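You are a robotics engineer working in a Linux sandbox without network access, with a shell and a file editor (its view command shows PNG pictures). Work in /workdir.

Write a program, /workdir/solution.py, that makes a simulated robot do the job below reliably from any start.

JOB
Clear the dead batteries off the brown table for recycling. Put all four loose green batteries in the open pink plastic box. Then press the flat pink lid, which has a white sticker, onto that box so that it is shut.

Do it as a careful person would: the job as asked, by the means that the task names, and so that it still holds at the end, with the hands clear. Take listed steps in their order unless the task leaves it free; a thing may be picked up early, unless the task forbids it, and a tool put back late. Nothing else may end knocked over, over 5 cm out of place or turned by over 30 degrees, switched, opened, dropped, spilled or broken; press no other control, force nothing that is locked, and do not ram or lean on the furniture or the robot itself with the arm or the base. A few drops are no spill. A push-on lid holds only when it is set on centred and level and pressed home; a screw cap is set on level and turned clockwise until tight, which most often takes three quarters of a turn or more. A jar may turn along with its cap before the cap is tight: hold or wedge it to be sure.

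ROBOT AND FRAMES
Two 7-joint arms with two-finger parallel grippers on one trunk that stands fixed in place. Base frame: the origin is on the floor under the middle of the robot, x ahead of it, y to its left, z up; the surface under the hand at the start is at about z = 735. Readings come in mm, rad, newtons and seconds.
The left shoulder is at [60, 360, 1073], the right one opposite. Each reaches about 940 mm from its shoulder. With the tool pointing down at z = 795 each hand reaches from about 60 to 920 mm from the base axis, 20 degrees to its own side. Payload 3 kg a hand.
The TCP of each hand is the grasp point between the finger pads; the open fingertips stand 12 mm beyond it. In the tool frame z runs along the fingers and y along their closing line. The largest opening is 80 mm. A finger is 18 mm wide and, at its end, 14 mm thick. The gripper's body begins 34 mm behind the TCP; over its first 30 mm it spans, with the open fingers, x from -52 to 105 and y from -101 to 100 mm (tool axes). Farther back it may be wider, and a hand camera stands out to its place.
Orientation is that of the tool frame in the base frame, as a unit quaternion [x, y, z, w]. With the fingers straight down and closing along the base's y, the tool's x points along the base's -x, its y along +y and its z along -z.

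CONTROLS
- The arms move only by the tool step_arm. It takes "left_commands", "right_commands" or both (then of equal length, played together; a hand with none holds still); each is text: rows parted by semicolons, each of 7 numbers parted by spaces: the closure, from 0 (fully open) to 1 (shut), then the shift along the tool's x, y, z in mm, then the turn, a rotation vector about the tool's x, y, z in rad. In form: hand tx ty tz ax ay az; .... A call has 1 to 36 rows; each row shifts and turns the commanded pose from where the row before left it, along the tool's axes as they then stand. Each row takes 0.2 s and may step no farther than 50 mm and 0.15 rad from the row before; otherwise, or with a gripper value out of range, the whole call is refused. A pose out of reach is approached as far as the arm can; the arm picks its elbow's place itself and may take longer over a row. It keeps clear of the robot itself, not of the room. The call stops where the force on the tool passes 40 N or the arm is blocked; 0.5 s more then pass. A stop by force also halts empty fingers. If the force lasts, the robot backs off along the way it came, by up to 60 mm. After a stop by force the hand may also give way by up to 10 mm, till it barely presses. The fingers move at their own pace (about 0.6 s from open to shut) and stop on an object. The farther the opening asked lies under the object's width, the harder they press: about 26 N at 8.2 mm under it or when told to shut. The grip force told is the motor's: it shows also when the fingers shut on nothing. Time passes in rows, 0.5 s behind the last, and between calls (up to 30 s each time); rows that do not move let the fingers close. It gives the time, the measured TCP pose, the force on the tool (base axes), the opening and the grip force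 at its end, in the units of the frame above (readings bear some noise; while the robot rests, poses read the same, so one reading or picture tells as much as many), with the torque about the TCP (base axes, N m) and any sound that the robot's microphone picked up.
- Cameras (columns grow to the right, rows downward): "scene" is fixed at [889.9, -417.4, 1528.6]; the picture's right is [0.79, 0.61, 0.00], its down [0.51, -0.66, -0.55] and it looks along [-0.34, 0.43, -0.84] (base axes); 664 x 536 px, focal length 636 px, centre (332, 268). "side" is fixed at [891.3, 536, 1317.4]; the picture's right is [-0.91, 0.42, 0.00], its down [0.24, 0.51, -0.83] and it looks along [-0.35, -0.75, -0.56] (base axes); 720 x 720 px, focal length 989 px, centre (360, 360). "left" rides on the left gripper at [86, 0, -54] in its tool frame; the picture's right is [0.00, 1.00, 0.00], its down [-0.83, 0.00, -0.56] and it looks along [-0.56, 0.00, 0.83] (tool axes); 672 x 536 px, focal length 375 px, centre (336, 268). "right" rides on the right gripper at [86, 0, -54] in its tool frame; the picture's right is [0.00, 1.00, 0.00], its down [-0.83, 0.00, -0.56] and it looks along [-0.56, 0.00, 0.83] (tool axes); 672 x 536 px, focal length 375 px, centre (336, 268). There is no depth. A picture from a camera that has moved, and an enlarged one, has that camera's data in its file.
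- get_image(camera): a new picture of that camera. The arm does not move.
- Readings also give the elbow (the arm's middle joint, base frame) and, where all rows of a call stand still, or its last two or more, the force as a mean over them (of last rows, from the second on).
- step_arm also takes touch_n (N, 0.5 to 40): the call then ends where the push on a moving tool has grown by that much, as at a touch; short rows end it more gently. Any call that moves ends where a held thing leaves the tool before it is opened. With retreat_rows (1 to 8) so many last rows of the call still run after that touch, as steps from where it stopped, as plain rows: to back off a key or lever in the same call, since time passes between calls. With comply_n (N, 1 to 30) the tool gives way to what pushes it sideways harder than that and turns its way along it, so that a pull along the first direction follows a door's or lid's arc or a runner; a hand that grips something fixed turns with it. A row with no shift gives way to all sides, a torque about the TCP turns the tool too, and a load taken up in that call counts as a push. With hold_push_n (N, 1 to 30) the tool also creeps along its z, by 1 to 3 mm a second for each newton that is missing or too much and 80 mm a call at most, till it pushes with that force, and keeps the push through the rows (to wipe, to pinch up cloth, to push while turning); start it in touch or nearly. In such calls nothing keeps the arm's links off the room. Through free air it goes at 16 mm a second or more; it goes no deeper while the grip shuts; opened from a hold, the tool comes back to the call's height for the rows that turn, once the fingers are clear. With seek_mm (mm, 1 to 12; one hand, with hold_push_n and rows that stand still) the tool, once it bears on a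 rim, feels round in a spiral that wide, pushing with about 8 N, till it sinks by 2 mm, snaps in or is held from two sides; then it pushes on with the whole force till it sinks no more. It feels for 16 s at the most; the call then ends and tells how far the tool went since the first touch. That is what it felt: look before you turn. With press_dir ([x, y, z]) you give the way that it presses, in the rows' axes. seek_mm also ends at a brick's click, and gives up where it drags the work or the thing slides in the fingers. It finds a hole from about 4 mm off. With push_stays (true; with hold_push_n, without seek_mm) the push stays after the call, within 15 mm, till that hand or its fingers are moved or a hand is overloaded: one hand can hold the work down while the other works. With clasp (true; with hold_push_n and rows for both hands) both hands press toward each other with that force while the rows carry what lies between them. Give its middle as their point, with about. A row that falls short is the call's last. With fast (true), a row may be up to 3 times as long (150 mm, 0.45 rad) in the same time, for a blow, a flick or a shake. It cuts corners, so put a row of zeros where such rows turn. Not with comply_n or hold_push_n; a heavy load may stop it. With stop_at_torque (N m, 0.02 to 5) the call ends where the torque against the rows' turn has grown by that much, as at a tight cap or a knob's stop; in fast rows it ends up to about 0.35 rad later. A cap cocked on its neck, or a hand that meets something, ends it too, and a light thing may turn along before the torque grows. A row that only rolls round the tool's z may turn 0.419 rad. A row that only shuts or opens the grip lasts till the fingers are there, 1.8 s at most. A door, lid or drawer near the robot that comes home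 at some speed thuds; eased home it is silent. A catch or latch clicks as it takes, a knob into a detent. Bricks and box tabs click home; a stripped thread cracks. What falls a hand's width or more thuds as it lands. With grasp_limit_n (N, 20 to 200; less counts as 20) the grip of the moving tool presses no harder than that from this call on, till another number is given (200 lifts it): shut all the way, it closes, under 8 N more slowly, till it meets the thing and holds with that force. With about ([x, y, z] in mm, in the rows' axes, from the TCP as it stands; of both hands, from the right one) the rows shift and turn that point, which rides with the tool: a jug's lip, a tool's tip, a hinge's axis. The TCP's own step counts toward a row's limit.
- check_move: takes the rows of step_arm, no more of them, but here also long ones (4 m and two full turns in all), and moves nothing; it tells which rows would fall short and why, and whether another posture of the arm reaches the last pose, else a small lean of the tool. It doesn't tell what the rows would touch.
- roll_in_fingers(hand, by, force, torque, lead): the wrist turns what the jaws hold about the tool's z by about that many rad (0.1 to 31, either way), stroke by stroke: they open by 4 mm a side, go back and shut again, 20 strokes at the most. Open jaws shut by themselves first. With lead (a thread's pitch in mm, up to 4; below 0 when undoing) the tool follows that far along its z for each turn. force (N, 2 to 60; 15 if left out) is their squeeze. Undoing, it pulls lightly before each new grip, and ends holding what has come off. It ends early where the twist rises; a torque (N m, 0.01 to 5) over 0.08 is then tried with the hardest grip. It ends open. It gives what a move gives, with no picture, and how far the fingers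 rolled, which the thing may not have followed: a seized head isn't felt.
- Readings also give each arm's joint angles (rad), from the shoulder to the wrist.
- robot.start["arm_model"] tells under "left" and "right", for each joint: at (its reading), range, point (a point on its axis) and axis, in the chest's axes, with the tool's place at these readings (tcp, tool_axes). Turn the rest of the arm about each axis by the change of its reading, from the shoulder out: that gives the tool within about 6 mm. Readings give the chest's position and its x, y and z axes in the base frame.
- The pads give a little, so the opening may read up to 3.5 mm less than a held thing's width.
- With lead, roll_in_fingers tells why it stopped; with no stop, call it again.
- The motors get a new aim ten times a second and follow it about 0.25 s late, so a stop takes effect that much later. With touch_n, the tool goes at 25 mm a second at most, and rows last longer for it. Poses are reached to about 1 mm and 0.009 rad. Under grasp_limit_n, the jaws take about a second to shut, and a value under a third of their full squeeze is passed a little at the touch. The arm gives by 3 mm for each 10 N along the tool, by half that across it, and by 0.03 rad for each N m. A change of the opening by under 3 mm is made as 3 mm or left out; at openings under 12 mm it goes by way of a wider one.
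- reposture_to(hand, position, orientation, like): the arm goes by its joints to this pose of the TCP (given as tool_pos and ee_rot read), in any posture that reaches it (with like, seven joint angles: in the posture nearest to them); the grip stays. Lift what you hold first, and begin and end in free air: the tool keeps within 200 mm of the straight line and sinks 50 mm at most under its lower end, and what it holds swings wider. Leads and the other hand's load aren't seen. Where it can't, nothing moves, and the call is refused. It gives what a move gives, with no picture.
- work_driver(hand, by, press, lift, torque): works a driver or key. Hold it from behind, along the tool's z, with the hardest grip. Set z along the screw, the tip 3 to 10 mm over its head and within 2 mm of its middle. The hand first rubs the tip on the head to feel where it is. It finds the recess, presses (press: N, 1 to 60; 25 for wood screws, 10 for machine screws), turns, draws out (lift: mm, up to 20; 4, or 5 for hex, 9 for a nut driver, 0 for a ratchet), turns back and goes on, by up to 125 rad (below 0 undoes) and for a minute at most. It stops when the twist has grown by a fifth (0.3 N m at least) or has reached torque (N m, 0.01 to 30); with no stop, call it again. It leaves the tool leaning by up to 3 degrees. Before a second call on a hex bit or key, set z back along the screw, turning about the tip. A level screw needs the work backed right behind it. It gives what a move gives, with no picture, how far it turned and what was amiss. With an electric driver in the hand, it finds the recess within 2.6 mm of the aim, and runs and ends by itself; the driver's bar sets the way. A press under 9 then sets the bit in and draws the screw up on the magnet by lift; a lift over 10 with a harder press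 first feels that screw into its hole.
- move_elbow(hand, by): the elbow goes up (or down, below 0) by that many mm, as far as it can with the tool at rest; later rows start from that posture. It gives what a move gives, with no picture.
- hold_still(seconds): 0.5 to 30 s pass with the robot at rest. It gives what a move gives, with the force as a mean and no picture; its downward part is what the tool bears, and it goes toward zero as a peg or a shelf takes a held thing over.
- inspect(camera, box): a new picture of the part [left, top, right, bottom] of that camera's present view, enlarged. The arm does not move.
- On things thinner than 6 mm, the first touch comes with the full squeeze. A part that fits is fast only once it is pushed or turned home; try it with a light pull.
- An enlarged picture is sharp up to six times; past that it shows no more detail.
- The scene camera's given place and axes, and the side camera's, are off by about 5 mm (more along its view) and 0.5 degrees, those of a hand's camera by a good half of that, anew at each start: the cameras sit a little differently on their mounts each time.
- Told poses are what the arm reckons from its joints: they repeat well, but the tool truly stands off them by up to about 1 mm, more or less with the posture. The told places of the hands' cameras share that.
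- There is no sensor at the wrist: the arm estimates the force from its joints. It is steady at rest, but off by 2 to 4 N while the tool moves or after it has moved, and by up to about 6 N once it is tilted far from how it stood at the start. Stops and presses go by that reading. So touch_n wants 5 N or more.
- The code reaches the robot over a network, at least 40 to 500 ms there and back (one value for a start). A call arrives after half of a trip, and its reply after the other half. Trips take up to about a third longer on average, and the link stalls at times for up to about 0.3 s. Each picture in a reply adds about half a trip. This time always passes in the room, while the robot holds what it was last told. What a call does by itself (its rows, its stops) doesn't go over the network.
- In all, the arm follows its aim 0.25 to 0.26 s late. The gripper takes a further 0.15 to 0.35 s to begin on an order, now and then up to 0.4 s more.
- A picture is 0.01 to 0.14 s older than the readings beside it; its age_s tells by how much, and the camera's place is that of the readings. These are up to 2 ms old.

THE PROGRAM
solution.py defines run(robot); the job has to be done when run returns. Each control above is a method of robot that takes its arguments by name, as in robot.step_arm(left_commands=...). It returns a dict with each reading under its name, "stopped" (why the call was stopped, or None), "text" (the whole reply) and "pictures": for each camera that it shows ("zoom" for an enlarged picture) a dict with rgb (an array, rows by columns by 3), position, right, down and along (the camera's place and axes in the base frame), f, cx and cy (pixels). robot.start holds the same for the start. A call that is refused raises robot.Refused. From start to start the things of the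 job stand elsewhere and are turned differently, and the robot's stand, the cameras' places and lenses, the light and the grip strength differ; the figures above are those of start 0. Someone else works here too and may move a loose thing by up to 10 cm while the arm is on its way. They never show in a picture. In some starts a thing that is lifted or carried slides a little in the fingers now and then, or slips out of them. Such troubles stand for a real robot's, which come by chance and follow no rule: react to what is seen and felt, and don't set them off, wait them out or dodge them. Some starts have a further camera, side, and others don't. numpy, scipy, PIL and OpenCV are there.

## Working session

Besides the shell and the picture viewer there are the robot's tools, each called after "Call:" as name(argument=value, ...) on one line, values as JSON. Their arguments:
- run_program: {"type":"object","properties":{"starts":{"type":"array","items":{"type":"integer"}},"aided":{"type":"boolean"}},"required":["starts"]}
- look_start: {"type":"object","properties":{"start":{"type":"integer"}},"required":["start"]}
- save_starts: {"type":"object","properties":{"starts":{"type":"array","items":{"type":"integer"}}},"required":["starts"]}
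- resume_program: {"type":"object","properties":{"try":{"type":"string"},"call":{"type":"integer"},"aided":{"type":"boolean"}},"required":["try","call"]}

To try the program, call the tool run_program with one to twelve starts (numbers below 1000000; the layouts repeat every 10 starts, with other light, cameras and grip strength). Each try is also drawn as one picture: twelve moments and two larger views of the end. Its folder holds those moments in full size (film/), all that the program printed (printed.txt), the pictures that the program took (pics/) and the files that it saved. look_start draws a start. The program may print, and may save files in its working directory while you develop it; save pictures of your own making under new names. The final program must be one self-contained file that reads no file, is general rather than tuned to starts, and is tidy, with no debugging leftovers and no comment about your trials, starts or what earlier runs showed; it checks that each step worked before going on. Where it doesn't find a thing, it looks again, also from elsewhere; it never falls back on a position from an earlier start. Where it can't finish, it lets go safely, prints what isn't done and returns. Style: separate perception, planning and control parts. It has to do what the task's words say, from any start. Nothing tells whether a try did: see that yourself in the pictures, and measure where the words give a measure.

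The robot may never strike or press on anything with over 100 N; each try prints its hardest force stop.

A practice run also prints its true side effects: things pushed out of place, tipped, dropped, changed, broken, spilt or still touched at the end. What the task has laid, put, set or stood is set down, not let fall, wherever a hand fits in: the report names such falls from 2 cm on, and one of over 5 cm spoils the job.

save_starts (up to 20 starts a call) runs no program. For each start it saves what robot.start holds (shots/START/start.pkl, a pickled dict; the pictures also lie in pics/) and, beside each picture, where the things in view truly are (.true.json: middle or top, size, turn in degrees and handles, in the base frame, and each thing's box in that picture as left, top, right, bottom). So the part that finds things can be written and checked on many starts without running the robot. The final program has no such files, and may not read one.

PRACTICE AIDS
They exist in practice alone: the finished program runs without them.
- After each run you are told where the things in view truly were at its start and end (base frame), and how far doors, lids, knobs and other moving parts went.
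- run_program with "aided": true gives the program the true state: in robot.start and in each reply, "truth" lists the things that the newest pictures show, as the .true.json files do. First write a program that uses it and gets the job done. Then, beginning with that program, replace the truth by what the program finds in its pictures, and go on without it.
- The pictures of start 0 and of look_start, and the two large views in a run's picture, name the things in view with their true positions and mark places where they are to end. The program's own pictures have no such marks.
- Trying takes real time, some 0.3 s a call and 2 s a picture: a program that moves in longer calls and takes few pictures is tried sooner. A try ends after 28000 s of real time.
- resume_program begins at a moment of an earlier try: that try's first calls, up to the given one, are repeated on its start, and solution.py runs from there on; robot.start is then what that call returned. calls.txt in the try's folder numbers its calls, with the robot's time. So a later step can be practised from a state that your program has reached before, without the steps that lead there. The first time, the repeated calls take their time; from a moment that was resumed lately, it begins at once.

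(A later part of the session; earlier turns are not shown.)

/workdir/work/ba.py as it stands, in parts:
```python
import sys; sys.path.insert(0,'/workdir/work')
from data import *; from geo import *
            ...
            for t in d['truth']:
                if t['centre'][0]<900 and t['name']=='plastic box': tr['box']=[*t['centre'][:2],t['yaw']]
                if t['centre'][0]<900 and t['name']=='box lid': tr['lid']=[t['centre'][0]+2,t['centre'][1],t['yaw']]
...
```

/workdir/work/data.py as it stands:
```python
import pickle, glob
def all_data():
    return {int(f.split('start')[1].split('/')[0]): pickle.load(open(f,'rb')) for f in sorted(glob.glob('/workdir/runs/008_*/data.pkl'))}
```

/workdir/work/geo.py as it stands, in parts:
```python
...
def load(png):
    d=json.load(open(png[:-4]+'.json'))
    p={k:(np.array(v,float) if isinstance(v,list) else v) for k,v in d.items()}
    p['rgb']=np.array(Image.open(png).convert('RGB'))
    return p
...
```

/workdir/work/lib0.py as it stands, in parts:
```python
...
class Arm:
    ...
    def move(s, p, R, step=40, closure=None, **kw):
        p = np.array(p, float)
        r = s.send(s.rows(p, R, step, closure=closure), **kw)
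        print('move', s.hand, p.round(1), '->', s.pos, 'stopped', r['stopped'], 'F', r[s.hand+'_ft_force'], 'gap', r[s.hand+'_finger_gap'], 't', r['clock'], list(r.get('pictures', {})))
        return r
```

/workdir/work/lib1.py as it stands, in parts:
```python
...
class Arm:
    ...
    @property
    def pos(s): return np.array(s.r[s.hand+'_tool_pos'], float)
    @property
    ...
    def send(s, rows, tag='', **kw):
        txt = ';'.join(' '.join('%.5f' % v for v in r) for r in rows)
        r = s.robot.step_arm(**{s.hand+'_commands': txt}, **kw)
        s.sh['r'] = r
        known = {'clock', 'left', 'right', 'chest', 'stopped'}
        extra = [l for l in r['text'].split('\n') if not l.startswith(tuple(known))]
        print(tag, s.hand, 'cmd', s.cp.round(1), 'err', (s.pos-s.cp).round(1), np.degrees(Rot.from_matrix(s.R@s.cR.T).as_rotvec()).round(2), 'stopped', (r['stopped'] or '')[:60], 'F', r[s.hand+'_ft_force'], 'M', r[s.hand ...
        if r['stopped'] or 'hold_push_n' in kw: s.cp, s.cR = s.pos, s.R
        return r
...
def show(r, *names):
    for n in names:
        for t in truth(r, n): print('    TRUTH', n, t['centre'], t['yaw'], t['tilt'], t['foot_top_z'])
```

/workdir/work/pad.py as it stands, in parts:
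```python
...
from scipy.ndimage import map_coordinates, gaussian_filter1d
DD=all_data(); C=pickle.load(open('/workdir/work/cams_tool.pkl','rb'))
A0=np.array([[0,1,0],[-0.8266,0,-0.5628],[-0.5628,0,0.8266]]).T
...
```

```bash
mkdir -p /workdir/work/src && cd /workdir/work/src && cat > p0.py <<'E'
"""Put the four loose batteries into the pink box, then press its lid on.

Lengths are in mm and angles in rad, in the base frame unless a name says otherwise.
The file has three parts: perception, planning and control.
"""
import math
from dataclasses import dataclass, replace
from functools import cached_property

import cv2
import numpy as np
from scipy.ndimage import gaussian_filter1d, map_coordinates
from scipy.optimize import least_squares
from scipy.spatial.transform import Rotation

TABLE_Z = 735.0
BATTERY_COUNT = 4


@dataclass(frozen=True)
class Shape:
    """A thing's footprint, and the heights over its base between which its outline shows."""
    length: float
    width: float
    low: float
    high: float


BATTERY = Shape(50.0, 14.0, 3.0, 11.0)
BOX = Shape(122.1, 66.2, 4.1, 32.0)
LID = Shape(126.7, 71.3, 2.2, 2.6)
LIFTED_LID = Shape(126.7, 71.3, -1.0, 2.6)
BOX_FLOOR = 4.0
BOX_WALL = 1.5
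LID_TAB = 4.0
STICKER_AREA = 24.0 * 44.0


def wrap(angle, period=math.pi):
    """The angle nearest to zero among those that differ from it by whole periods."""
    return (angle + period / 2) % period - period / 2


def heading(angle):
    return np.array([math.cos(angle), math.sin(angle)])


def lifted(xy, z):
    """Points of the table's plane, put at height z."""
    xy = np.asarray(xy, float)
    return np.concatenate([xy, np.full(xy.shape[:-1] + (1,), z)], axis=-1)


@dataclass(frozen=True, eq=False)
class Spot:
    """Where an oblong thing lies: its middle, its length's direction and how well it was seen."""
    xy: np.ndarray
    angle: float
    quality: float = 0.0

    @property
    def axes(self):
        return np.array([heading(self.angle), heading(self.angle + math.pi / 2)])

    def at(self, local):
        """The places that lie so far along and across the thing."""
        return self.xy + np.asarray(local, float) @ self.axes

    def local(self, xy):
        return (xy - self.xy) @ self.axes.T

    def covers(self, xy, shape, margin=0.0):
        half = np.array([shape.length, shape.width]) / 2 + margin
        return np.all(np.abs(self.local(xy)) <= half, axis=-1)

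    def distance(self, other):
        return float(np.linalg.norm(self.xy - other.xy))


E
cat > p1.py <<'E'
# ======================================================================================
# Perception
# ======================================================================================

CAMERA_AT = np.array([86.0, 0.0, -54.0])
CAMERA_AXES = np.array([[0.0, 1.0, 0.0], [-0.8266, 0.0, -0.5628], [-0.5628, 0.0, 0.8266]]).T
MOUNT_SPREAD = np.array([3.0, 3.0, 4.0, 0.0044, 0.0044, 0.0044])


class Grid:
    """A patch of the table's plane, cut into square cells: rows run along x, columns along y."""

    def __init__(self, middle, half, cell):
        self.cell = cell
        self.corner = np.asarray(middle, float) - half
        counts = np.round(2 * np.broadcast_to(half, 2) / cell).astype(int) + 1
        self.xy = self.corner + cell * np.moveaxis(np.indices(counts), 0, -1)

    def read(self, cells, xy):
        index = np.moveaxis((xy - self.corner) / self.cell, -1, 0)
        return map_coordinates(cells, index, order=1, mode='constant')

    def room(self, free):
        """For each cell, how far it is to the nearest one that is not free."""
        free = np.pad(free.astype(np.uint8), 1)
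        return (cv2.distanceTransform(free, cv2.DIST_L2, 5)[1:-1, 1:-1] - 0.5) * self.cell


class View:
    """A picture of a hand's camera, with its geometry and with its pixels sorted by colour.

    mount is how the camera sits off its nominal place (shift and turn, in its own axes).
    """

    def __init__(self, picture, tcp, gap, mount, holds_battery=False):
        told = np.column_stack([picture['right'], picture['down'], picture['along']])
        self.tool_axes = Rotation.from_matrix(told @ CAMERA_AXES.T).as_matrix()
        self.tcp, self.gap, self.mount, self.holds_battery = tcp, gap, mount, holds_battery
        self.focal, self.centre = picture['f'], np.array([picture['cx'], picture['cy']])
        self.rgb = np.asarray(picture['rgb'], np.float32)

    @property
    def eye(self):
        return self.tcp + self.tool_axes @ (CAMERA_AT + CAMERA_AXES @ self.mount[:3])

    def project_from_tool(self, points, mount=None):
        mount = self.mount if mount is None else mount
        turn = Rotation.from_rotvec(mount[3:]).as_matrix()
        seen = ((points - CAMERA_AT) @ CAMERA_AXES - mount[:3]) @ turn
        return self.centre + self.focal * seen[..., :2] / np.maximum(seen[..., 2:], 1.0)

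    def project(self, points):
        return self.project_from_tool((points - self.tcp) @ self.tool_axes)

    def top_view(self, layer, grid, *heights):
        """A per-pixel score laid on the grid. A cell gets its least score over the heights."""
        layer = (layer * self.clear).astype(np.float32)
        maps = [(self.project(lifted(grid.xy, z)) - 0.5).astype(np.float32) for z in heights]
        return np.min([cv2.remap(layer, np.clip(m, -9, 9999), None, cv2.INTER_LINEAR)
                       for m in maps], axis=0)

    @cached_property
    def clear(self):
        """The pixels that the fingers, and a battery between them, leave free."""
        inner = self.gap / 2 - 2
        solids = [[(x, side * y, z) for z, half, thick in ((12, 10, 15), (-8, 11, 21), (-34, 16, 40))
                   for x in (-half, half) for y in (inner, inner + thick)] for side in (-1, 1)]
        if self.holds_battery:
            solids.append([(x, y, z) for x in (-30, 30) for y in (-8, 8) for z in (-2, 19)])
        mask = np.ones(self.rgb.shape[:2], np.uint8)
        for solid in solids:
            corners = self.project_from_tool(np.array(solid, float))
            cv2.fillConvexPoly(mask, cv2.convexHull(corners.astype(np.int32)), 0)
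        return mask.astype(bool)

    @cached_property
    def smooth(self):
        return cv2.GaussianBlur(self.rgb, (0, 0), 1.2) + 2

    @cached_property
    def tints(self):
        """How much greener and bluer than the table's wood each pixel is."""
        red, green, blue = cv2.split(self.smooth)
        brown = (blue < 0.45 * green) & (green < 0.9 * red)
        if not brown.any():
            brown = ~brown
        green, blue = green / red, blue / red
        return green / np.median(green[brown]) - 1, blue - np.median(blue[brown])

    @cached_property
    def wood(self):
        greener, bluer = self.tints
        return (bluer < 0.12) | ((bluer < 0.3) & (bluer < 2 * greener + 0.06) & (greener < 0.2))

    @cached_property
    def pink(self):
        greener, bluer = self.tints
        return (np.minimum(bluer - 2 * greener, bluer) > 0.12) & (greener < 0.22)

    @cached_property
    def teal(self):
        red, green, blue = cv2.split(self.smooth)
        return (self.tints[0] > 0.8) & (blue < 1.3 * green) & (green > red + 8)

    @cached_property
    def white(self):
        greener, bluer = self.tints
        bright = self.smooth[..., 1] > np.percentile(self.smooth[..., 1][self.wood], 60)
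        return bright & (greener > 0.22) & (bluer > 0.5) & ~self.teal

    @cached_property
    def blueness(self):
        """Rises with each layer of pink plastic over the wood, and hardly changes in shadows."""
        sharp = cv2.GaussianBlur(self.rgb, (0, 0), 0.7) + 2
        return sharp[..., 2] / sharp[..., 0]


def sample(image, pixels):
    return map_coordinates(image, [pixels[..., 1] - 0.5, pixels[..., 0] - 0.5], order=1)


def edge_points(edges, count=12):
    """Points along picture edges (which run anticlockwise round a thing) and their outward normals."""
    start, run = edges[..., :1, :], edges[..., 1:, :] - edges[..., :1, :]
    normals = run[..., ::-1] * [-1, 1] / (np.linalg.norm(run, axis=-1, keepdims=True) + 1e-9)
    return start + np.linspace(0, 1, count)[:, None] * run, normals


def fit_edges(feature, usable, edges_of, start, spread, reaches, least_step):
    """Adjust parameters till the edges that they predict lie where the feature drops.

    Returns the parameters, and for each edge the shares of it that were in sight and confirmed.
    """
    usable = usable.astype(np.float32)
    params = np.array(start, float)
    for reach in reaches:
        points, normals = edge_points(edges_of(params))
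        offsets = np.arange(-reach - 3.5, reach + 3.6, 0.5)
        lines = points[..., None, :] + offsets[:, None] * normals[..., None, :]
        in_sight = sample(usable, lines) > 0.99
        drop = -2 * gaussian_filter1d(sample(feature, lines), 2, axis=-1, order=1)
        drop *= gaussian_filter1d(in_sight.astype(float), 2, axis=-1) > 0.995
        peak = drop[..., 7:-7].argmax(axis=-1)[..., None] + 7
        before, best, after = (np.take_along_axis(drop, peak + k, -1)[..., 0] for k in (-1, 0, 1))
        nudge = np.clip(0.5 * (before - after) / (before - 2 * best + after - 1e-9), -0.5, 0.5)
        found = points + (offsets[peak[..., 0]] + 0.5 * nudge)[..., None] * normals
        strong = best > least_step

        def misses(trial):
            on_edge, outward = edge_points(edges_of(trial), 1)
            return ((found - on_edge) * outward).sum(axis=-1)

        params = least_squares(lambda trial: np.r_[misses(trial)[strong], (trial - start) / spread],
                               params, x_scale=spread, loss='cauchy', f_scale=max(reach / 4, 0.7),
                               max_nfev=20).x
    confirmed = strong & (np.abs(misses(params)) < 1.3)
    return params, in_sight.all(axis=-1).mean(axis=-1), confirmed.mean(axis=-1)


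def calibrate_mount(view):
    """Find how the camera sits on the hand from the black finger pads. None if they don't show."""
    pad = np.array([[(9, 6.5, 8.91), (9, 2, 8.91)], [(9, 8.86, -4), (9, 8.86, 8)],
                    [(-7, 7.96, -6), (6, 7.96, -6)], [(-8.12, 2, -6), (-8.12, 6, -6)]])
    pad = pad + [0, view.gap / 2, 0]
    pads = np.concatenate([pad, pad[:, ::-1] * [1, -1, 1]])
    darkness = -np.log(cv2.GaussianBlur(view.rgb.max(axis=2), (0, 0), 0.7) + 40)

    steps = np.arange(-9, 9.1, 0.6)
    shifts = np.stack(np.meshgrid(steps, steps, 1.6 * steps[::2]), axis=-1).reshape(-1, 3)
    shifted = pads - (shifts @ CAMERA_AXES.T)[:, None, None]
    points, normals = edge_points(view.project_from_tool(shifted, np.zeros(6)), 5)
    contrast = sample(darkness, points - 3 * normals) - sample(darkness, points + 3 * normals)
    shift = shifts[np.clip(contrast, -0.3, 0.3).sum(axis=(1, 2)).argmax()]

    mount, _, confirmed = fit_edges(darkness, np.ones(darkness.shape),
                                    lambda trial: view.project_from_tool(pads, trial),
                                    np.r_[shift, 0, 0, 0], MOUNT_SPREAD, (6, 3), 0.01)
    return mount if confirmed.mean() > 0.6 else None


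def outline(shape, base, axes, eye):
    """The straight parts of a thing's silhouette: two edges a side, sparing corners and middles."""
    half = np.array([shape.length, shape.width]) / 2
    seen_from = (eye - base) @ axes
    edges = []
    for out in np.array([(1, 0), (0, 1), (-1, 0), (0, -1)]):
        along = np.array([-out[1], out[0]])
        depth, reach = half @ np.abs(out), half @ np.abs(along) - 10
        z = shape.low if seen_from[:2] @ out > depth else shape.high
        for span in ((-1.0, -0.3), (0.3, 1.0)):
            edges.append([[*(depth * out + share * reach * along), z] for share in span])
    return base + np.array(edges) @ axes.T


def trust(in_sight, confirmed):
    """How well an outline bears out a fit: 0 unless both an end and a long side are confirmed."""
    sides = confirmed.reshape(4, 2).mean(axis=1)
    if min(sides[0::2].max(), sides[1::2].max()) < 0.3:
        return 0.0
    return float(min(confirmed.sum() / max(in_sight.sum(), 5.0), 1.0))


def refine(view, shape, spot, base_z=TABLE_Z, usable=None, reaches=(10, 5, 3), least_step=0.02):
    """Fit a level pink thing to its edges in the picture."""
    def edges_of(params):
        axes = Rotation.from_euler('z', params[2]).as_matrix()
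        return view.project(outline(shape, lifted(params[:2], base_z), axes, view.eye))

    params, *support = fit_edges(view.blueness, view.clear if usable is None else usable, edges_of,
                                 [*spot.xy, spot.angle], np.array([20, 20, 0.3]), reaches, least_step)
    return Spot(params[:2], params[2], trust(*support))


def best_rectangle(score, grid, shape, border, border_weight=1.0, bonus=None):
    """The spot where a footprint best covers high scores with low ones round it."""
    radius = int((math.hypot(shape.length, shape.width) / 2 + 1.5 * border) / grid.cell)
    around = Grid((0, 0), radius * grid.cell, grid.cell).xy
    best = Spot(grid.corner, 0.0, -math.inf)
    for angle in np.radians(np.arange(0, 180, 5)):
        template = Spot(np.zeros(2), angle)
        inside = template.covers(around, shape)
        ring = template.covers(around, shape, border) & ~inside
        inside, ring = inside / inside.sum(), ring / ring.sum()
        match = cv2.filter2D(score, -1, inside - border_weight * ring, borderType=cv2.BORDER_CONSTANT)
        if bonus is not None:
            match += np.minimum(cv2.filter2D(bonus, -1, inside, borderType=cv2.BORDER_CONSTANT), 0.6)
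        cell = np.unravel_index(match.argmax(), match.shape)
        if match[cell] > best.quality:
            best = Spot(grid.xy[cell], angle, float(match[cell]))
    return best


def find_lid(view, grid):
    """The lid lying on the table: flat, pink, with a white sticker."""
    z = TABLE_Z + LID.high
    sticker = view.top_view(view.white, grid, z) * (LID.length * LID.width / STICKER_AREA)
    score = view.top_view(1.0 * view.pink - view.wood, grid, z)
    rough = best_rectangle(score, grid, LID, 8, bonus=sticker)
    lid = refine(view, LID, rough)
    face = lid.covers(grid.xy, LID, -3)
    if lid.quality < 0.6 or not face.any() or score[face].mean() < 0.45:
        return None
    return lid if 0.15 < sticker[face].mean() < 2.0 else None


def find_box(view, grid, lid=None):
    """The open box: pink from its floor up to its rim."""
    layer = 1.0 * view.pink + 0.5 * view.teal - view.wood - view.white
    score = view.top_view(layer, grid, TABLE_Z + BOX.low, TABLE_Z + BOX.high)
    if lid is not None:
        score[lid.covers(grid.xy, LID)] = -1
    rough = best_rectangle(score, grid, BOX, 8)
    box = refine(view, BOX, rough)
    return box if rough.quality > 0.8 and box.quality > 0.6 else None


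def find_batteries(view, grid, base_z=TABLE_Z):
    """The batteries that lie at that height within the grid."""
    radius = BATTERY.width / 2
    teal = view.top_view(view.teal, grid, base_z + radius) > 0.5
    lettering = view.top_view(~view.wood & ~view.pink, grid, base_z + radius) > 0.5
    body = teal | (lettering & (grid.room(~teal) < 4))
    count, labels, stats, _ = cv2.connectedComponentsWithStats(body.astype(np.uint8))
    area = BATTERY.length * BATTERY.width / grid.cell ** 2
    found = []
    for label in range(1, count):
        blob = labels == label
        if not 0.4 * area < stats[label, cv2.CC_STAT_AREA] < 8 * area or teal[blob].mean() < 0.3:
            continue
        cells = grid.xy[blob]
        patch = Grid(cells.mean(axis=0), np.ptp(cells, axis=0).max() / 2 + 15, grid.cell)
        left = grid.read(blob.astype(np.float32), patch.xy)
        while left.sum() > 0.4 * area:
            rough = best_rectangle(left, patch, BATTERY, 4, border_weight=0.3)
            if left[rough.covers(patch.xy, BATTERY)].mean() < 0.6:
                break
            own = rough.covers(patch.xy, BATTERY, 3.5) & (left > 0.5)
            found.append(battery_from_cells(view, patch.xy[own], base_z, rough.quality))
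            left[own] = 0
    return found


def battery_from_cells(view, cells, base_z, quality):
    """A battery's spot from the top-view cells of its mantle, whose seen side bulges to the eye."""
    radius = BATTERY.width / 2
    middle = cells.mean(axis=0)
    axis = np.linalg.eigh(np.cov(cells.T))[1][:, 1]
    to_eye = view.eye - lifted(middle, base_z + radius)
    bulge = to_eye - lifted(axis, 0) * (to_eye[:2] @ axis)
    bulge *= math.pi / 4 * radius / np.linalg.norm(bulge)
    return Spot(middle + to_eye[:2] * bulge[2] / to_eye[2] - bulge[:2],
                math.atan2(axis[1], axis[0]), quality)


def batteries_in_box(view, box):
    found = find_batteries(view, Grid(box.xy, 80, 1.0), TABLE_Z + BOX_FLOOR)
    return [battery for battery in found if box.covers(battery.xy, BOX, -2)]


def tab_side(view, lid):
    """+1 or -1: across which long side the lid's tab stands out."""
    strip = np.array([(along, LID.width / 2 + out) for along in range(-8, 9) for out in (1.2, 2.2)])
    tints = [np.mean(sample(view.blueness, view.project(lifted(lid.at(strip * [1, side]), TABLE_Z + 2))))
             for side in (1, -1)]
    return 1 if tints[0] > tints[1] else -1


E
cd /workdir && cat > work/test1.py <<'E'
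import sys, time, pickle, json; sys.path.insert(0,'/workdir/work')
exec(open('/workdir/work/src/p0.py').read()+open('/workdir/work/src/p1.py').read())
from data import all_data
C=pickle.load(open('/workdir/work/cams_tool.pkl','rb'))
def tspot(t):
    if t['name']=='battery': return Spot(np.array(t['centre'][:2]),math.radians(t['yaw']+90))
    if t['name']=='box lid': return Spot(np.array(t['centre'][:2])+[2,0],math.radians(t['yaw']))
    return Spot(np.array(t['centre'][:2]),math.radians(t['yaw']))
def err(s,ts):
    if s is None: return 'None'
    if not ts: return 'NOTRUTH(%.0f,%.0f)'%tuple(s.xy)
    t=min(ts,key=s.distance); e=t.local(s.xy)
    return '(%.1f,%.1f,%.1fd q%.2f)%s'%(e[0],e[1],math.degrees(wrap(s.angle-t.angle)),s.quality,' BAD' if s.distance(t)>6 else '')
def report(tag,v,truth,grid,bg):
    t0=time.process_time()
    T=lambda n:[tspot(t) for t in truth if t['name']==n and t['centre'][0]<900]
    lid=find_lid(v,grid); box=find_box(v,grid,lid); bats=find_batteries(v,bg)
    print(tag,'lid',err(lid,T('box lid')),'box',err(box,T('plastic box')),'bats',*[err(b,T('battery')) for b in bats],'%.1fs'%(time.process_time()-t0))
if __name__=='__main__':
  if 'a' in sys.argv[1]:
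    for s in range(20):
        d=pickle.load(open(f'/workdir/shots/{s}/start.pkl','rb'))
        for h in('left','right'):
            v=View(d['pictures'][h],np.array(d[h+'_tool_pos']),d[h+'_finger_gap'],np.zeros(6))
            m=calibrate_mount(v)
            if m is None: print(s,h,'NO MOUNT'); continue
            v.mount=m
            if (s,h) in C: print('   mount diff',(np.r_[m[:3],np.degrees(m[3:])]-C[s,h]).round(2))
            truth=json.load(open(f'/workdir/shots/{s}/pics/000_{h}.true.json'))['things']
            report(f'{s} {h}',v,truth,Grid((700,0),np.array([300,450]),2.5),Grid((700,0),np.array([300,450]),1.5))
  if 'b' in sys.argv[1]:
    for s,D in all_data().items():
        M={}
        for d in D:
            v=View(d['pic'],d['pos'],d['gap'],M.get(d['hand'],np.zeros(6)))
            if d['hand'] not in M: v.mount=M[d['hand']]=calibrate_mount(v)
            g=(Grid((700,0),np.array([300,450]),2.5),Grid((700,0),np.array([300,450]),1.5)) if d['tag']=='survey' else (Grid(d['pos'][:2],180,2),Grid(d['pos'][:2],150,1))
            report(f"{s} {d['hand']} {d['tag']} {d['pos'][2]:.0f}",v,d['truth'],*g)
E
python work/test1.py a
```

```text
0 left lid (0.6,-3.5,0.5d q1.00) box (2.7,-1.0,0.5d q1.00) bats (-1.7,-2.1,-2.8d q0.87) (-0.6,-1.7,1.0d q0.79) 0.9s
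0 right lid None box (3.1,0.8,0.1d q0.94) bats (-0.4,1.8,0.7d q0.92) (-2.0,3.1,-0.4d q0.90) 0.8s
1 left lid (1.0,-0.3,0.2d q0.97) box None bats (9.1,-0.5,-6.9d q0.65) BAD (-0.1,-1.7,-0.5d q0.81) 0.9s
1 right lid (4.3,-1.5,-0.3d q1.00) box (3.9,1.8,-0.3d q1.00) bats (0.4,-1.7,-0.6d q0.89) (-0.3,-0.8,-0.4d q0.92) (-2.6,-0.5,-0.0d q0.85) 0.8s
   mount diff [-0.02  0.54  0.15  0.19 -0.   -0.29]
2 left lid (1.3,-2.2,-0.2d q1.00) box (0.6,-1.8,0.3d q1.00) bats (-0.3,-1.7,-0.4d q0.87) (-0.1,0.3,-0.0d q0.92) 0.8s
   mount diff [ 0.03 -0.37 -0.57 -0.19 -0.04 -0.07]
2 right lid (1.8,-0.9,0.1d q0.93) box (0.3,-0.6,0.5d q1.00) bats (-0.8,-0.3,-0.2d q0.87) (0.4,-0.0,0.5d q0.90) (-0.6,1.4,-1.0d q0.88) 0.9s
3 left lid (-0.8,-1.3,-0.1d q0.75) box (0.4,-0.5,0.1d q0.77) bats (0.2,-0.4,-1.6d q0.88) (1.3,-3.6,0.8d q0.83) (10.5,1.4,-46.6d q0.59) BAD 0.9s
3 right lid (3.8,-3.3,-0.5d q1.00) box (-6.1,5.1,-0.4d q1.00) BAD bats (-1.4,-0.3,-0.7d q0.89) (-0.7,0.9,-0.4d q0.91) (-3.9,2.6,-0.7d q0.88) 0.8s
   mount diff [ 0.    0.56  0.16  0.39 -0.01  0.01]
4 left lid (-0.6,-6.6,0.1d q1.00) BAD box (-4.2,-0.4,0.5d q1.00) bats (-3.4,0.8,-0.2d q0.89) (0.7,2.1,-0.5d q0.89) (-0.7,8.6,1.2d q0.84) BAD 0.9s
   mount diff [-0.2  -0.5  -0.64 -0.27  0.07  0.09]
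4 right lid None box (-0.1,0.5,0.2d q1.00) bats (1.8,1.1,0.5d q0.90) (1.2,0.4,0.1d q0.89) 0.9s
5 left lid (1.2,-1.4,-0.7d q0.97) box (0.9,1.4,-0.5d q0.76) bats (-1.2,-0.2,-1.5d q0.89) (0.7,-1.9,0.3d q0.83) 0.9s
5 right lid None box (-0.0,1.4,0.1d q1.00) bats (0.2,0.4,0.4d q0.90) (-0.8,0.9,0.1d q0.90) 0.8s
   mount diff [ 0.19  0.28  0.37  0.06 -0.05 -0.4 ]
6 left lid (-0.5,-1.2,0.0d q1.00) box (0.0,1.5,-0.0d q1.00) bats (0.3,0.2,-0.1d q0.88) (2.1,-0.6,1.0d q0.89) (0.5,-3.4,0.6d q0.84) 0.9s
   mount diff [-0.58 -0.81 -0.43 -0.43  0.18 -0.15]
6 right lid (1.1,1.8,0.1d q0.77) box (-0.1,0.3,0.2d q1.00) bats (0.6,-0.3,2.2d q0.85) (1.0,0.3,-0.8d q0.89) (1.2,0.6,-2.0d q0.84) 0.9s
   mount diff [-0.24 -0.01  0.61  0.01  0.15  0.02]
7 left lid (-1.7,-0.9,0.1d q1.00) box (-1.5,-2.2,0.5d q0.92) bats (7.6,0.9,-6.5d q0.69) BAD (2.1,-0.1,0.6d q0.92) 0.8s
   mount diff [-0.06 -0.39 -0.04 -0.    0.   -0.11]
7 right lid None box (3.3,-0.3,0.4d q1.00) bats (-1.0,0.6,0.3d q0.91) (-3.8,1.8,0.3d q0.86) 0.8s
8 left lid (0.1,-3.6,0.0d q1.00) box (-1.0,5.9,1.0d q1.00) bats (-1.4,-1.0,-0.7d q0.86) (-0.2,-0.1,0.5d q0.84) 0.9s
8 right lid (1.4,-1.1,0.5d q0.75) box (-1.5,1.5,0.3d q0.89) bats (0.0,-0.9,0.8d q0.88) (1.4,0.6,-0.8d q0.88) (0.6,-0.2,-1.0d q0.88) (-0.1,2.1,-1.9d q0.87) 1.0s
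   mount diff [0.13 0.58 0.24 0.13 0.02 0.11]
9 left lid (0.3,-1.1,0.2d q1.00) box (0.7,-1.5,-0.2d q1.00) bats (-0.0,-0.1,-0.4d q0.89) (0.7,0.3,-0.3d q0.91) (4.7,1.7,-22.8d q0.68) 0.9s
   mount diff [-0.22  0.02 -0.61  0.02  0.05 -0.02]
9 right lid None box (4.4,-1.3,-0.3d q0.90) bats (-1.4,1.1,-0.1d q0.89) (-3.5,2.6,0.6d q0.87) 0.8s
10 left lid (0.3,-4.0,-0.2d q1.00) box (4.4,0.1,0.1d q1.00) bats (-2.9,0.0,-0.1d q0.89) (-2.2,2.0,-8.0d q0.84) (-1.1,1.1,-0.4d q0.89) (-2.0,-0.3,-0.8d q0.84) 0.9s
10 right lid (3.8,2.5,-0.4d q0.73) box (-0.8,1.6,-0.3d q1.00) bats (0.1,-1.6,0.2d q0.86) (-0.7,-1.2,-0.8d q0.84) (-1.6,-0.4,-1.0d q0.87) 0.9s
11 left lid (0.9,0.9,0.4d q0.88) box (-0.9,4.8,-0.0d q0.71) bats (0.8,-1.4,0.1d q0.89) (1.4,-2.1,-0.6d q0.89) (0.0,-7.3,0.2d q0.84) BAD 1.0s
11 right lid None box (5.3,2.2,-0.5d q1.00) bats (4.6,-2.0,11.4d q0.80) (-0.6,-0.2,-0.4d q0.91) (-3.1,-0.1,-2.2d q0.88) 0.9s
12 left lid (-0.1,-0.8,-0.0d q1.00) box (-1.0,0.1,0.7d q0.80) bats (0.4,0.1,-0.8d q0.88) (0.4,-0.9,-0.3d q0.88) 0.8s
12 right lid (4.7,-3.7,-0.2d q0.97) box (1.7,-3.2,0.1d q1.00) bats (-2.2,-1.1,0.1d q0.88) (-3.3,1.0,-0.2d q0.92) (-4.4,3.3,-0.1d q0.86) 0.8s
   mount diff [ 0.88  0.02  0.37  0.   -0.34  0.11]
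13 left lid (0.5,-3.8,0.2d q1.00) box (-1.4,5.4,-0.2d q1.00) bats (-3.1,-0.0,-0.6d q0.90) (1.1,1.0,-0.0d q0.89) (-1.3,6.4,0.8d q0.84) BAD 0.9s
13 right lid None box (-3.4,3.5,-0.1d q0.80) bats (-0.9,1.3,0.2d q0.91) (-1.4,2.9,0.3d q0.89) 0.9s
14 left lid (-0.3,-3.3,-0.3d q1.00) box (-2.3,0.7,0.2d q0.83) bats (-1.4,1.0,-0.4d q0.89) (0.9,-0.2,0.4d q0.82) (8.2,4.1,-36.7d q0.56) BAD 0.9s
14 right lid None box (0.3,0.3,0.1d q1.00) bats (0.7,0.9,-0.4d q0.86) (1.0,1.2,-0.4d q0.89) (-0.8,0.8,-1.4d q0.88) 0.9s
15 left lid None box (1.0,-1.2,-0.2d q0.79) bats (0.7,-0.6,-1.8d q0.88) (0.6,-4.3,0.7d q0.82) 0.9s
15 right lid None box (-0.8,1.4,-0.1d q0.82) bats (0.1,0.8,0.4d q0.90) (-1.1,-0.6,-1.2d q0.90) 0.9s
16 left lid (-0.3,-3.5,-0.2d q1.00) box (-1.9,2.3,0.5d q0.83) bats (-1.6,0.2,-1.2d q0.89) (6.1,3.5,-24.6d q0.61) BAD 0.8s
16 right lid None box (-0.2,-1.8,-0.1d q1.00) bats (0.1,-0.2,0.7d q0.90) (-2.2,-0.4,-0.4d q0.90) 0.8s
17 left lid (-1.5,-3.0,0.2d q1.00) box (0.7,-3.5,0.3d q0.98) bats (2.1,1.4,1.8d q0.89) 0.8s
17 right lid None box (1.8,-0.6,0.4d q1.00) bats (2.1,-0.6,8.4d q0.85) (-0.2,0.7,0.1d q0.92) (-1.8,1.2,-1.1d q0.87) 0.8s
18 left lid (-0.3,1.8,0.1d q1.00) box (1.7,-0.0,0.4d q0.72) bats (1.8,-2.7,0.7d q0.90) 0.7s
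18 right lid None box (-2.6,-0.3,0.5d q1.00) bats (1.2,-0.3,0.7d q0.91) (-1.3,-0.3,0.5d q0.88) 0.9s
19 left lid (-1.0,-7.2,-0.2d q1.00) BAD box (2.5,-7.2,0.2d q1.00) BAD bats (-5.5,-0.8,-0.0d q0.86) (0.3,4.6,-0.0d q0.91) 0.8s
19 right lid None box (4.0,-1.5,-0.2d q1.00) bats (-0.5,1.7,0.6d q0.90) (-3.5,2.7,0.2d q0.90) 0.9s
```

```bash
cd /workdir && python work/test1.py b
```

```text
13 left survey 991 lid (0.9,-2.7,0.1d q1.00) box (-1.6,5.0,-0.3d q0.99) bats (-1.6,0.1,-2.0d q0.87) (0.3,-1.5,0.1d q0.88) (-2.3,4.3,0.5d q0.84) (-2.6,-9.2,0.1d q0.69) BAD 0.8s
13 left box 816 lid (0.2,-0.5,-0.1d q0.94) box (-0.6,0.5,-0.4d q1.00) bats 0.3s
13 left box 880 lid (0.6,-0.6,0.1d q0.99) box (-0.7,0.8,-0.4d q1.00) bats 0.4s
13 left box 795 lid (0.5,-0.6,-0.1d q0.75) box (-0.3,0.8,-0.2d q0.92) bats 0.4s
13 left box 815 lid (0.0,-0.1,-0.8d q0.77) box (-0.3,0.2,-0.3d q1.00) bats 0.3s
13 left lid 795 lid (0.6,-0.5,-0.8d q0.75) box None bats 0.3s
13 left lid 850 lid (0.6,-0.9,-0.2d q1.00) box (-1.0,2.4,-0.3d q1.00) bats 0.3s
13 left lid 801 lid (-0.0,-0.8,-0.1d q0.99) box (-1.4,3.1,-0.4d q0.93) bats 0.4s
13 left bat 801 lid None box None bats (0.4,0.3,-0.4d q0.93) 0.4s
13 right survey 991 lid (0.7,-5.7,0.2d q1.00) box None bats (-1.7,-0.7,0.0d q0.89) (-2.0,2.4,0.6d q0.84) (0.5,2.0,-2.5d q0.87) (-3.4,5.3,-2.3d q0.83) BAD 0.8s
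13 right lid 795 lid (0.3,-0.2,0.0d q0.71) box None bats (7.2,-0.8,22.8d q0.73) BAD 0.4s
13 right lid 850 lid (-0.2,-1.7,-0.1d q1.00) box (-0.4,4.0,-0.3d q0.99) bats 0.3s
13 right lid 801 lid (0.0,-1.8,0.0d q1.00) box (-2.4,5.4,0.0d q0.72) bats 0.4s
13 right bat 801 lid None box None bats (0.7,0.2,-0.0d q0.94) 0.4s
2 left survey 990 lid (1.5,-3.1,-0.2d q1.00) box (1.0,-2.5,0.2d q1.00) bats (-1.9,-1.3,-1.3d q0.89) (-0.2,-0.1,-1.3d q0.88) (-3.0,-3.1,0.8d q0.85) 0.9s
2 left box 814 lid None box (0.9,-0.5,0.2d q1.00) bats (2.5,-2.1,5.7d q0.81) 0.5s
2 left box 879 lid None box (0.6,-0.8,0.2d q1.00) bats (0.3,1.3,-0.4d q0.88) (-1.3,-2.5,-0.0d q0.85) 0.6s
2 left box 794 lid None box (1.0,-0.2,0.3d q1.00) bats (11.1,-0.4,1.6d q0.56) BAD 0.4s
2 left box 813 lid None box (0.8,-0.4,0.3d q1.00) bats (0.6,0.8,0.0d q0.86) 0.5s
2 left lid 794 lid (1.1,-0.3,-0.9d q0.75) box None bats 0.3s
2 left lid 849 lid (1.3,-0.8,-0.3d q1.00) box None bats 0.3s
2 left lid 800 lid (0.8,-0.8,-0.1d q1.00) box None bats 0.4s
2 left bat 800 lid None box None bats (0.1,-0.3,-0.6d q0.94) 0.5s
2 right survey 990 lid (0.9,-1.3,1.1d q0.93) box (-0.1,-0.2,0.5d q1.00) bats (-0.0,-0.2,0.8d q0.90) (1.0,0.3,-0.8d q0.90) (0.1,-0.1,-2.5d q0.89) (0.2,2.6,-1.3d q0.84) 1.0s
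2 right box 816 lid None box (-0.2,0.5,0.6d q1.00) bats (1.7,-1.0,-3.2d q0.87) 0.5s
2 right box 880 lid None box (0.2,0.4,0.6d q1.00) bats (1.5,0.6,0.6d q0.86) (-0.0,-4.2,0.2d q0.85) 0.6s
2 right box 795 lid None box (0.0,0.6,0.6d q0.84) bats (10.3,0.2,2.3d q0.60) BAD 0.4s
2 right box 815 lid None box (-0.1,0.7,0.6d q1.00) bats (0.9,2.3,0.0d q0.87) 0.5s
2 right lid 794 lid None box None bats (9.7,-1.9,31.4d q0.64) BAD 0.4s
2 right lid 850 lid (0.1,0.4,0.0d q1.00) box None bats 0.3s
2 right lid 800 lid (-0.1,-0.2,0.2d q0.93) box None bats 0.3s
2 right bat 800 lid None box None bats (1.4,-0.1,0.4d q0.94) 0.4s
4 left survey 990 lid (0.4,-5.6,-0.2d q1.00) box (-3.4,-0.5,0.3d q1.00) bats (-2.5,-0.3,-0.8d q0.91) (0.1,2.3,-12.0d q0.83) (0.1,1.0,-2.4d q0.88) (-1.7,-0.5,0.6d q0.84) (-1.6,12.6,0.1d q0.60) BAD 0.9s
4 left box 814 lid None box (-0.1,-0.1,0.2d q1.00) bats (0.6,-2.1,-0.3d q0.86) (1.1,-4.1,2.4d q0.84) (-3.7,9.8,2.6d q0.74) BAD 0.6s
4 left box 880 lid None box (-0.5,-0.7,0.1d q1.00) bats (-0.1,-0.1,0.4d q0.87) (0.2,-0.2,-0.0d q0.93) (-1.1,-1.1,-0.8d q0.85) 0.5s
4 left box 795 lid None box (-0.2,0.5,0.3d q0.77) bats (0.5,-0.1,4.4d q0.83) 0.5s
4 left box 815 lid None box (0.1,0.2,0.4d q1.00) bats (0.6,2.0,4.7d q0.84) 0.4s
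4 left lid 794 lid None box None bats 0.4s
4 left lid 850 lid (-0.4,-1.0,-0.1d q0.99) box None bats 0.4s
4 left lid 801 lid (-0.1,-0.4,0.1d q0.94) box None bats 0.3s
4 left bat 800 lid None box None bats (1.2,0.2,-0.2d q0.94) 0.5s
4 right survey 991 lid NOTRUTH(728,150) box (0.1,0.0,0.0d q1.00) bats (-0.2,-0.1,0.9d q0.90) (0.3,0.6,-0.6d q0.85) (1.6,-0.7,-1.9d q0.89) (-1.2,1.9,-2.3d q0.83) 0.9s
4 right box 815 lid None box (0.5,0.3,0.1d q1.00) bats (2.5,-1.7,2.2d q0.84) (-1.0,3.8,-1.6d q0.83) (-0.4,-10.5,1.3d q0.79) BAD 0.5s
4 right box 880 lid None box (0.5,0.4,0.1d q1.00) bats (1.1,0.7,-0.2d q0.88) (1.4,-0.2,-0.8d q0.90) (0.5,-1.4,-0.7d q0.84) 0.5s
4 right box 795 lid None box (0.1,0.5,0.2d q0.80) bats (11.9,0.7,-8.8d q0.59) BAD 0.4s
4 right box 814 lid None box (0.6,0.3,0.2d q1.00) bats (2.2,-2.4,-3.0d q0.83) (1.0,0.0,0.0d q0.94) 0.5s
4 right lid 794 lid (-0.0,0.5,-0.1d q0.74) box None bats (-0.9,-1.5,-0.6d q0.84) 0.4s
4 right lid 850 lid (-0.3,0.0,-0.2d q0.84) box None bats (-2.6,-2.5,-5.5d q0.72) 0.4s
4 right lid 800 lid (0.1,-0.6,0.1d q0.72) box None bats (3.8,-0.6,2.9d q0.89) 0.4s
4 right bat 801 lid None box None bats (1.8,0.0,-0.0d q0.93) 0.4s
6 left survey 990 lid (-0.4,-2.1,-0.0d q1.00) box (-0.5,1.3,0.1d q0.91) bats (-0.3,0.2,-1.0d q0.90) (3.9,0.8,-13.9d q0.82) (0.9,-0.8,-1.9d q0.87) (1.2,-4.2,-0.7d q0.84) (1.4,8.9,0.4d q0.61) BAD 0.9s
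6 left box 816 lid None box (0.5,0.1,0.2d q1.00) bats (1.7,-0.6,-0.6d q0.88) (2.7,-5.0,-2.4d q0.85) (-2.0,7.9,-0.1d q0.62) BAD 0.5s
6 left box 880 lid None box (0.4,-0.3,0.2d q1.00) bats (0.4,1.1,-0.1d q0.85) (1.6,-0.0,-0.1d q0.95) (0.6,-0.7,-2.0d q0.86) 0.5s
6 left box 796 lid None box (0.1,-0.2,0.1d q0.93) bats (-3.9,-3.3,-7.9d q0.77) (10.1,2.4,-60.5d q0.56) BAD 0.5s
6 left box 816 lid None box (0.5,0.0,0.3d q0.98) bats (1.5,-2.3,0.6d q0.87) (0.8,-6.2,-1.3d q0.85) BAD (-0.8,7.5,-0.0d q0.73) BAD 0.5s
6 left lid 795 lid (0.1,0.2,-0.7d q0.72) box None bats 0.4s
6 left lid 850 lid (0.0,-0.1,0.1d q1.00) box None bats 0.3s
6 left lid 801 lid (-0.3,0.0,0.2d q0.99) box None bats 0.4s
6 left bat 801 lid None box None bats (5.2,0.5,14.5d q0.77) (0.9,-0.2,0.0d q0.94) 0.5s
6 right survey 991 lid NOTRUTH(730,152) box (0.5,0.5,0.0d q0.89) bats (-0.1,0.6,0.1d q0.89) (1.5,0.2,0.6d q0.85) (1.5,-1.3,-2.2d q0.88) (0.8,1.5,-2.2d q0.83) 0.9s
6 right box 815 lid None box (0.3,0.0,0.1d q0.97) bats (1.8,-1.3,-1.4d q0.86) (4.8,-5.8,-2.9d q0.83) BAD (-2.3,7.4,-1.5d q0.62) BAD 0.5s
6 right box 880 lid None box (0.2,0.6,0.1d q1.00) bats (0.4,0.5,0.0d q0.86) (1.4,0.7,-0.3d q0.92) (1.2,-1.1,-1.4d q0.85) 0.5s
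6 right box 795 lid None box (0.2,0.4,0.2d q1.00) bats (15.7,-5.8,89.0d q0.56) BAD (1.7,1.2,-0.1d q0.94) 0.5s
6 right box 815 lid None box (0.2,-0.2,0.1d q0.75) bats (1.8,-2.2,2.2d q0.84) (0.0,2.2,-0.6d q0.83) (1.5,-12.0,-0.3d q0.84) BAD 0.6s
6 right lid 795 lid (-0.2,-0.2,0.0d q0.63) box None bats (-0.7,-1.1,0.0d q0.83) 0.4s
6 right lid 850 lid (0.1,-0.3,0.0d q0.75) box None bats (1.0,-0.3,0.1d q0.95) 0.4s
6 right lid 801 lid None box None bats (1.5,0.3,0.7d q0.93) 0.4s
6 right bat 801 lid None box (0.3,-0.2,0.1d q0.82) bats (1.5,0.7,-0.1d q0.92) 0.5s
7 left survey 990 lid (0.4,-4.7,0.7d q1.00) box (1.8,-2.6,0.8d q1.00) bats (-1.6,0.2,-0.1d q0.92) (-0.1,-0.1,2.2d q0.84) (-0.5,1.7,-0.5d q0.89) (-1.3,-0.7,-0.6d q0.85) 0.8s
7 left box 815 lid None box (0.7,-0.1,0.6d q0.86) bats 0.4s
7 left box 880 lid None box (-0.4,-0.3,0.2d q1.00) bats (8.5,0.5,1.6d q0.65) BAD (3.1,2.7,2.5d q0.85) (0.8,-0.1,1.5d q0.87) 0.5s
7 left box 795 lid None box (-0.2,-0.3,0.3d q0.95) bats (18.0,7.6,54.0d q0.55) BAD (-1.1,-6.3,0.5d q0.86) BAD (2.5,8.7,2.2d q0.89) BAD 0.5s
7 left box 815 lid None box (-0.1,-0.1,0.4d q0.87) bats 0.4s
7 left lid 795 lid None box None bats 0.4s
7 left lid 850 lid (0.4,-1.0,0.0d q0.98) box (0.2,-2.3,0.7d q0.95) bats 0.4s
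7 left lid 801 lid (-0.3,-0.8,0.2d q0.86) box None bats 0.4s
7 left bat 800 lid None box None bats (6.1,2.1,13.4d q0.75) BAD (1.7,0.1,-0.4d q0.94) 0.4s
7 right survey 990 lid (2.2,-3.0,0.1d q0.90) box (3.7,-1.0,0.6d q1.00) bats (-1.8,0.1,1.1d q0.87) (-0.4,0.7,-0.1d q0.90) (-1.8,3.0,-2.6d q0.88) 0.9s
7 right box 815 lid None box (1.1,0.7,0.3d q1.00) bats (10.4,2.8,-27.5d q0.59) BAD 0.4s
7 right box 880 lid None box (0.6,1.1,0.3d q1.00) bats (7.9,-2.0,1.6d q0.67) BAD 0.4s
7 right box 795 lid None box (0.4,0.3,0.3d q1.00) bats (15.5,3.6,34.9d q0.58) BAD (-1.5,-8.0,-0.3d q0.84) BAD (0.8,7.2,1.0d q0.91) BAD 0.5s
7 right box 815 lid None box (0.6,0.5,0.4d q1.00) bats (-10.9,4.5,56.6d q0.54) BAD 0.4s
7 right lid 795 lid (1.1,0.0,0.1d q0.73) box None bats (-0.7,2.6,0.7d q0.85) 0.4s
7 right lid 851 lid (0.9,-1.0,-0.1d q1.00) box (-0.0,-1.8,0.3d q0.91) bats 0.4s
7 right lid 801 lid (1.1,-1.6,0.2d q0.99) box None bats (5.0,-0.1,4.1d q0.80) 0.4s
7 right bat 802 lid None box None bats (0.9,0.2,0.0d q0.93) 0.4s
9 left survey 991 lid (0.7,-4.9,0.0d q1.00) box (2.3,-5.2,-0.4d q1.00) bats (-2.1,-0.0,-1.0d q0.90) (-1.6,2.9,-10.6d q0.83) (-0.6,0.8,-0.8d q0.88) (-2.0,0.2,-0.9d q0.86) (-2.6,13.4,0.4d q0.61) BAD 0.9s
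9 left box 816 lid None box (1.6,0.3,-0.2d q0.90) bats 0.4s
9 left box 881 lid None box (0.5,0.0,-0.3d q1.00) bats 0.3s
9 left box 795 lid None box (1.3,0.5,-0.3d q1.00) bats 0.4s
9 left box 815 lid (2.2,-1.2,0.2d q0.88) box (1.2,0.1,-0.2d q1.00) bats 0.3s
9 left lid 795 lid (1.4,-0.3,-0.9d q0.72) box (-1.4,-1.7,-0.6d q0.97) bats (1.5,-4.8,-6.4d q0.67) 0.4s
9 left lid 851 lid (1.0,-1.2,-0.2d q1.00) box (1.1,-1.9,-0.2d q0.98) bats 0.3s
9 left lid 801 lid (1.5,-0.8,-0.0d q1.00) box None bats 0.4s
9 left bat 801 lid None box None bats (6.1,-0.4,6.9d q0.72) BAD (-0.6,0.1,-0.4d q0.94) 0.5s
9 right survey 990 lid NOTRUTH(725,148) box (4.4,-2.0,0.3d q1.00) bats (-2.3,-0.6,-0.1d q0.89) (-1.8,0.4,0.2d q0.84) (-1.3,1.0,-2.0d q0.88) (-2.8,4.1,-1.8d q0.84) 0.8s
9 right box 816 lid None box (0.9,0.6,-0.1d q0.88) bats 0.4s
9 right box 881 lid (1.3,-0.5,0.1d q0.89) box (1.1,0.6,0.0d q0.82) bats (0.4,3.4,1.8d q0.84) 0.4s
9 right box 796 lid None box (0.9,0.4,0.0d q0.79) bats 0.4s
9 right box 816 lid None box (0.9,0.3,0.1d q1.00) bats 0.3s
9 right lid 795 lid (0.9,-0.3,0.2d q0.80) box None bats (-1.2,-2.1,0.8d q0.84) 0.5s
9 right lid 851 lid (0.6,-1.3,0.1d q1.00) box (0.3,-1.2,0.1d q0.83) bats (-2.1,-1.0,-4.2d q0.85) 0.4s
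9 right lid 801 lid (0.9,-1.6,0.2d q0.81) box None bats (1.6,-0.1,2.4d q0.90) 0.4s
9 right bat 801 lid None box None bats (-0.1,-0.6,0.4d q0.92) 0.4s
```

```bash
cd /workdir && cat > work/vis.py <<'E'
import numpy as np, cv2
from PIL import Image
def classes(v):
    o=np.zeros(v.rgb.shape,np.uint8)+60
    o[v.wood]=(110,70,0); o[v.pink]=(255,120,200); o[v.teal]=(0,220,180); o[v.white]=(255,255,255)
    o[~v.clear]=o[~v.clear]//2+[0,0,100]
    return o
def draw(img,edges,col=(0,255,0),k=1):
    img=np.ascontiguousarray(img.astype(np.uint8))
    if k!=1: img=cv2.resize(img,None,fx=k,fy=k,interpolation=cv2.INTER_CUBIC)
    for a,b in edges:
        cv2.line(img,tuple(((a*k-.5)*16).astype(int)),tuple(((b*k-.5)*16).astype(int)),col,1,cv2.LINE_AA,4)
    return img
def sheet(ims,cols,out='/workdir/work/m1.png'):
    ims=[np.asarray(i).astype(np.uint8) for i in ims]
    while len(ims)%cols: ims.append(ims[0]*0)
    W=Image.fromarray(np.vstack([np.hstack(ims[i:i+cols]) for i in range(0,len(ims),cols)]))
    if W.width>2016: W=W.resize((2016,int(W.height*2016/W.width)),Image.LANCZOS)
    W.save(out)
E
cat > work/t2.py <<'E'
from test1 import *
from vis import *
DD=all_data(); ims=[]
for s,h,tag,i in((4,'left','lid',0),(2,'right','lid',0),(6,'right','lid',2),(4,'left','survey',0),(2,'left','box',0),(13,'right','survey',0)):
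    D=[d for d in DD[s] if d['hand']==h]; d0=D[0]; d=[d for d in D if d['tag']==tag][i]
    m=calibrate_mount(View(d0['pic'],d0['pos'],d0['gap'],np.zeros(6)))
    v=View(d['pic'],d['pos'],d['gap'],m)
    t=[tspot(t) for t in d['truth'] if t['name']=='box lid' and t['centre'][0]<900]
    im=v.rgb
    if t:
        l=refine(v,LID,t[0]); print(l.quality)
        im=draw(im,v.project(outline(LID,lifted(l.xy,735),Rotation.from_euler('z',l.angle).as_matrix(),v.eye)))
    ims+=[im,classes(v)]
sheet(ims,4)
E
cd work && python t2.py
```

```text
0.5833333333333333
0.5833333333333333
0.5679012345679012
1.0
0.0
1.0
```

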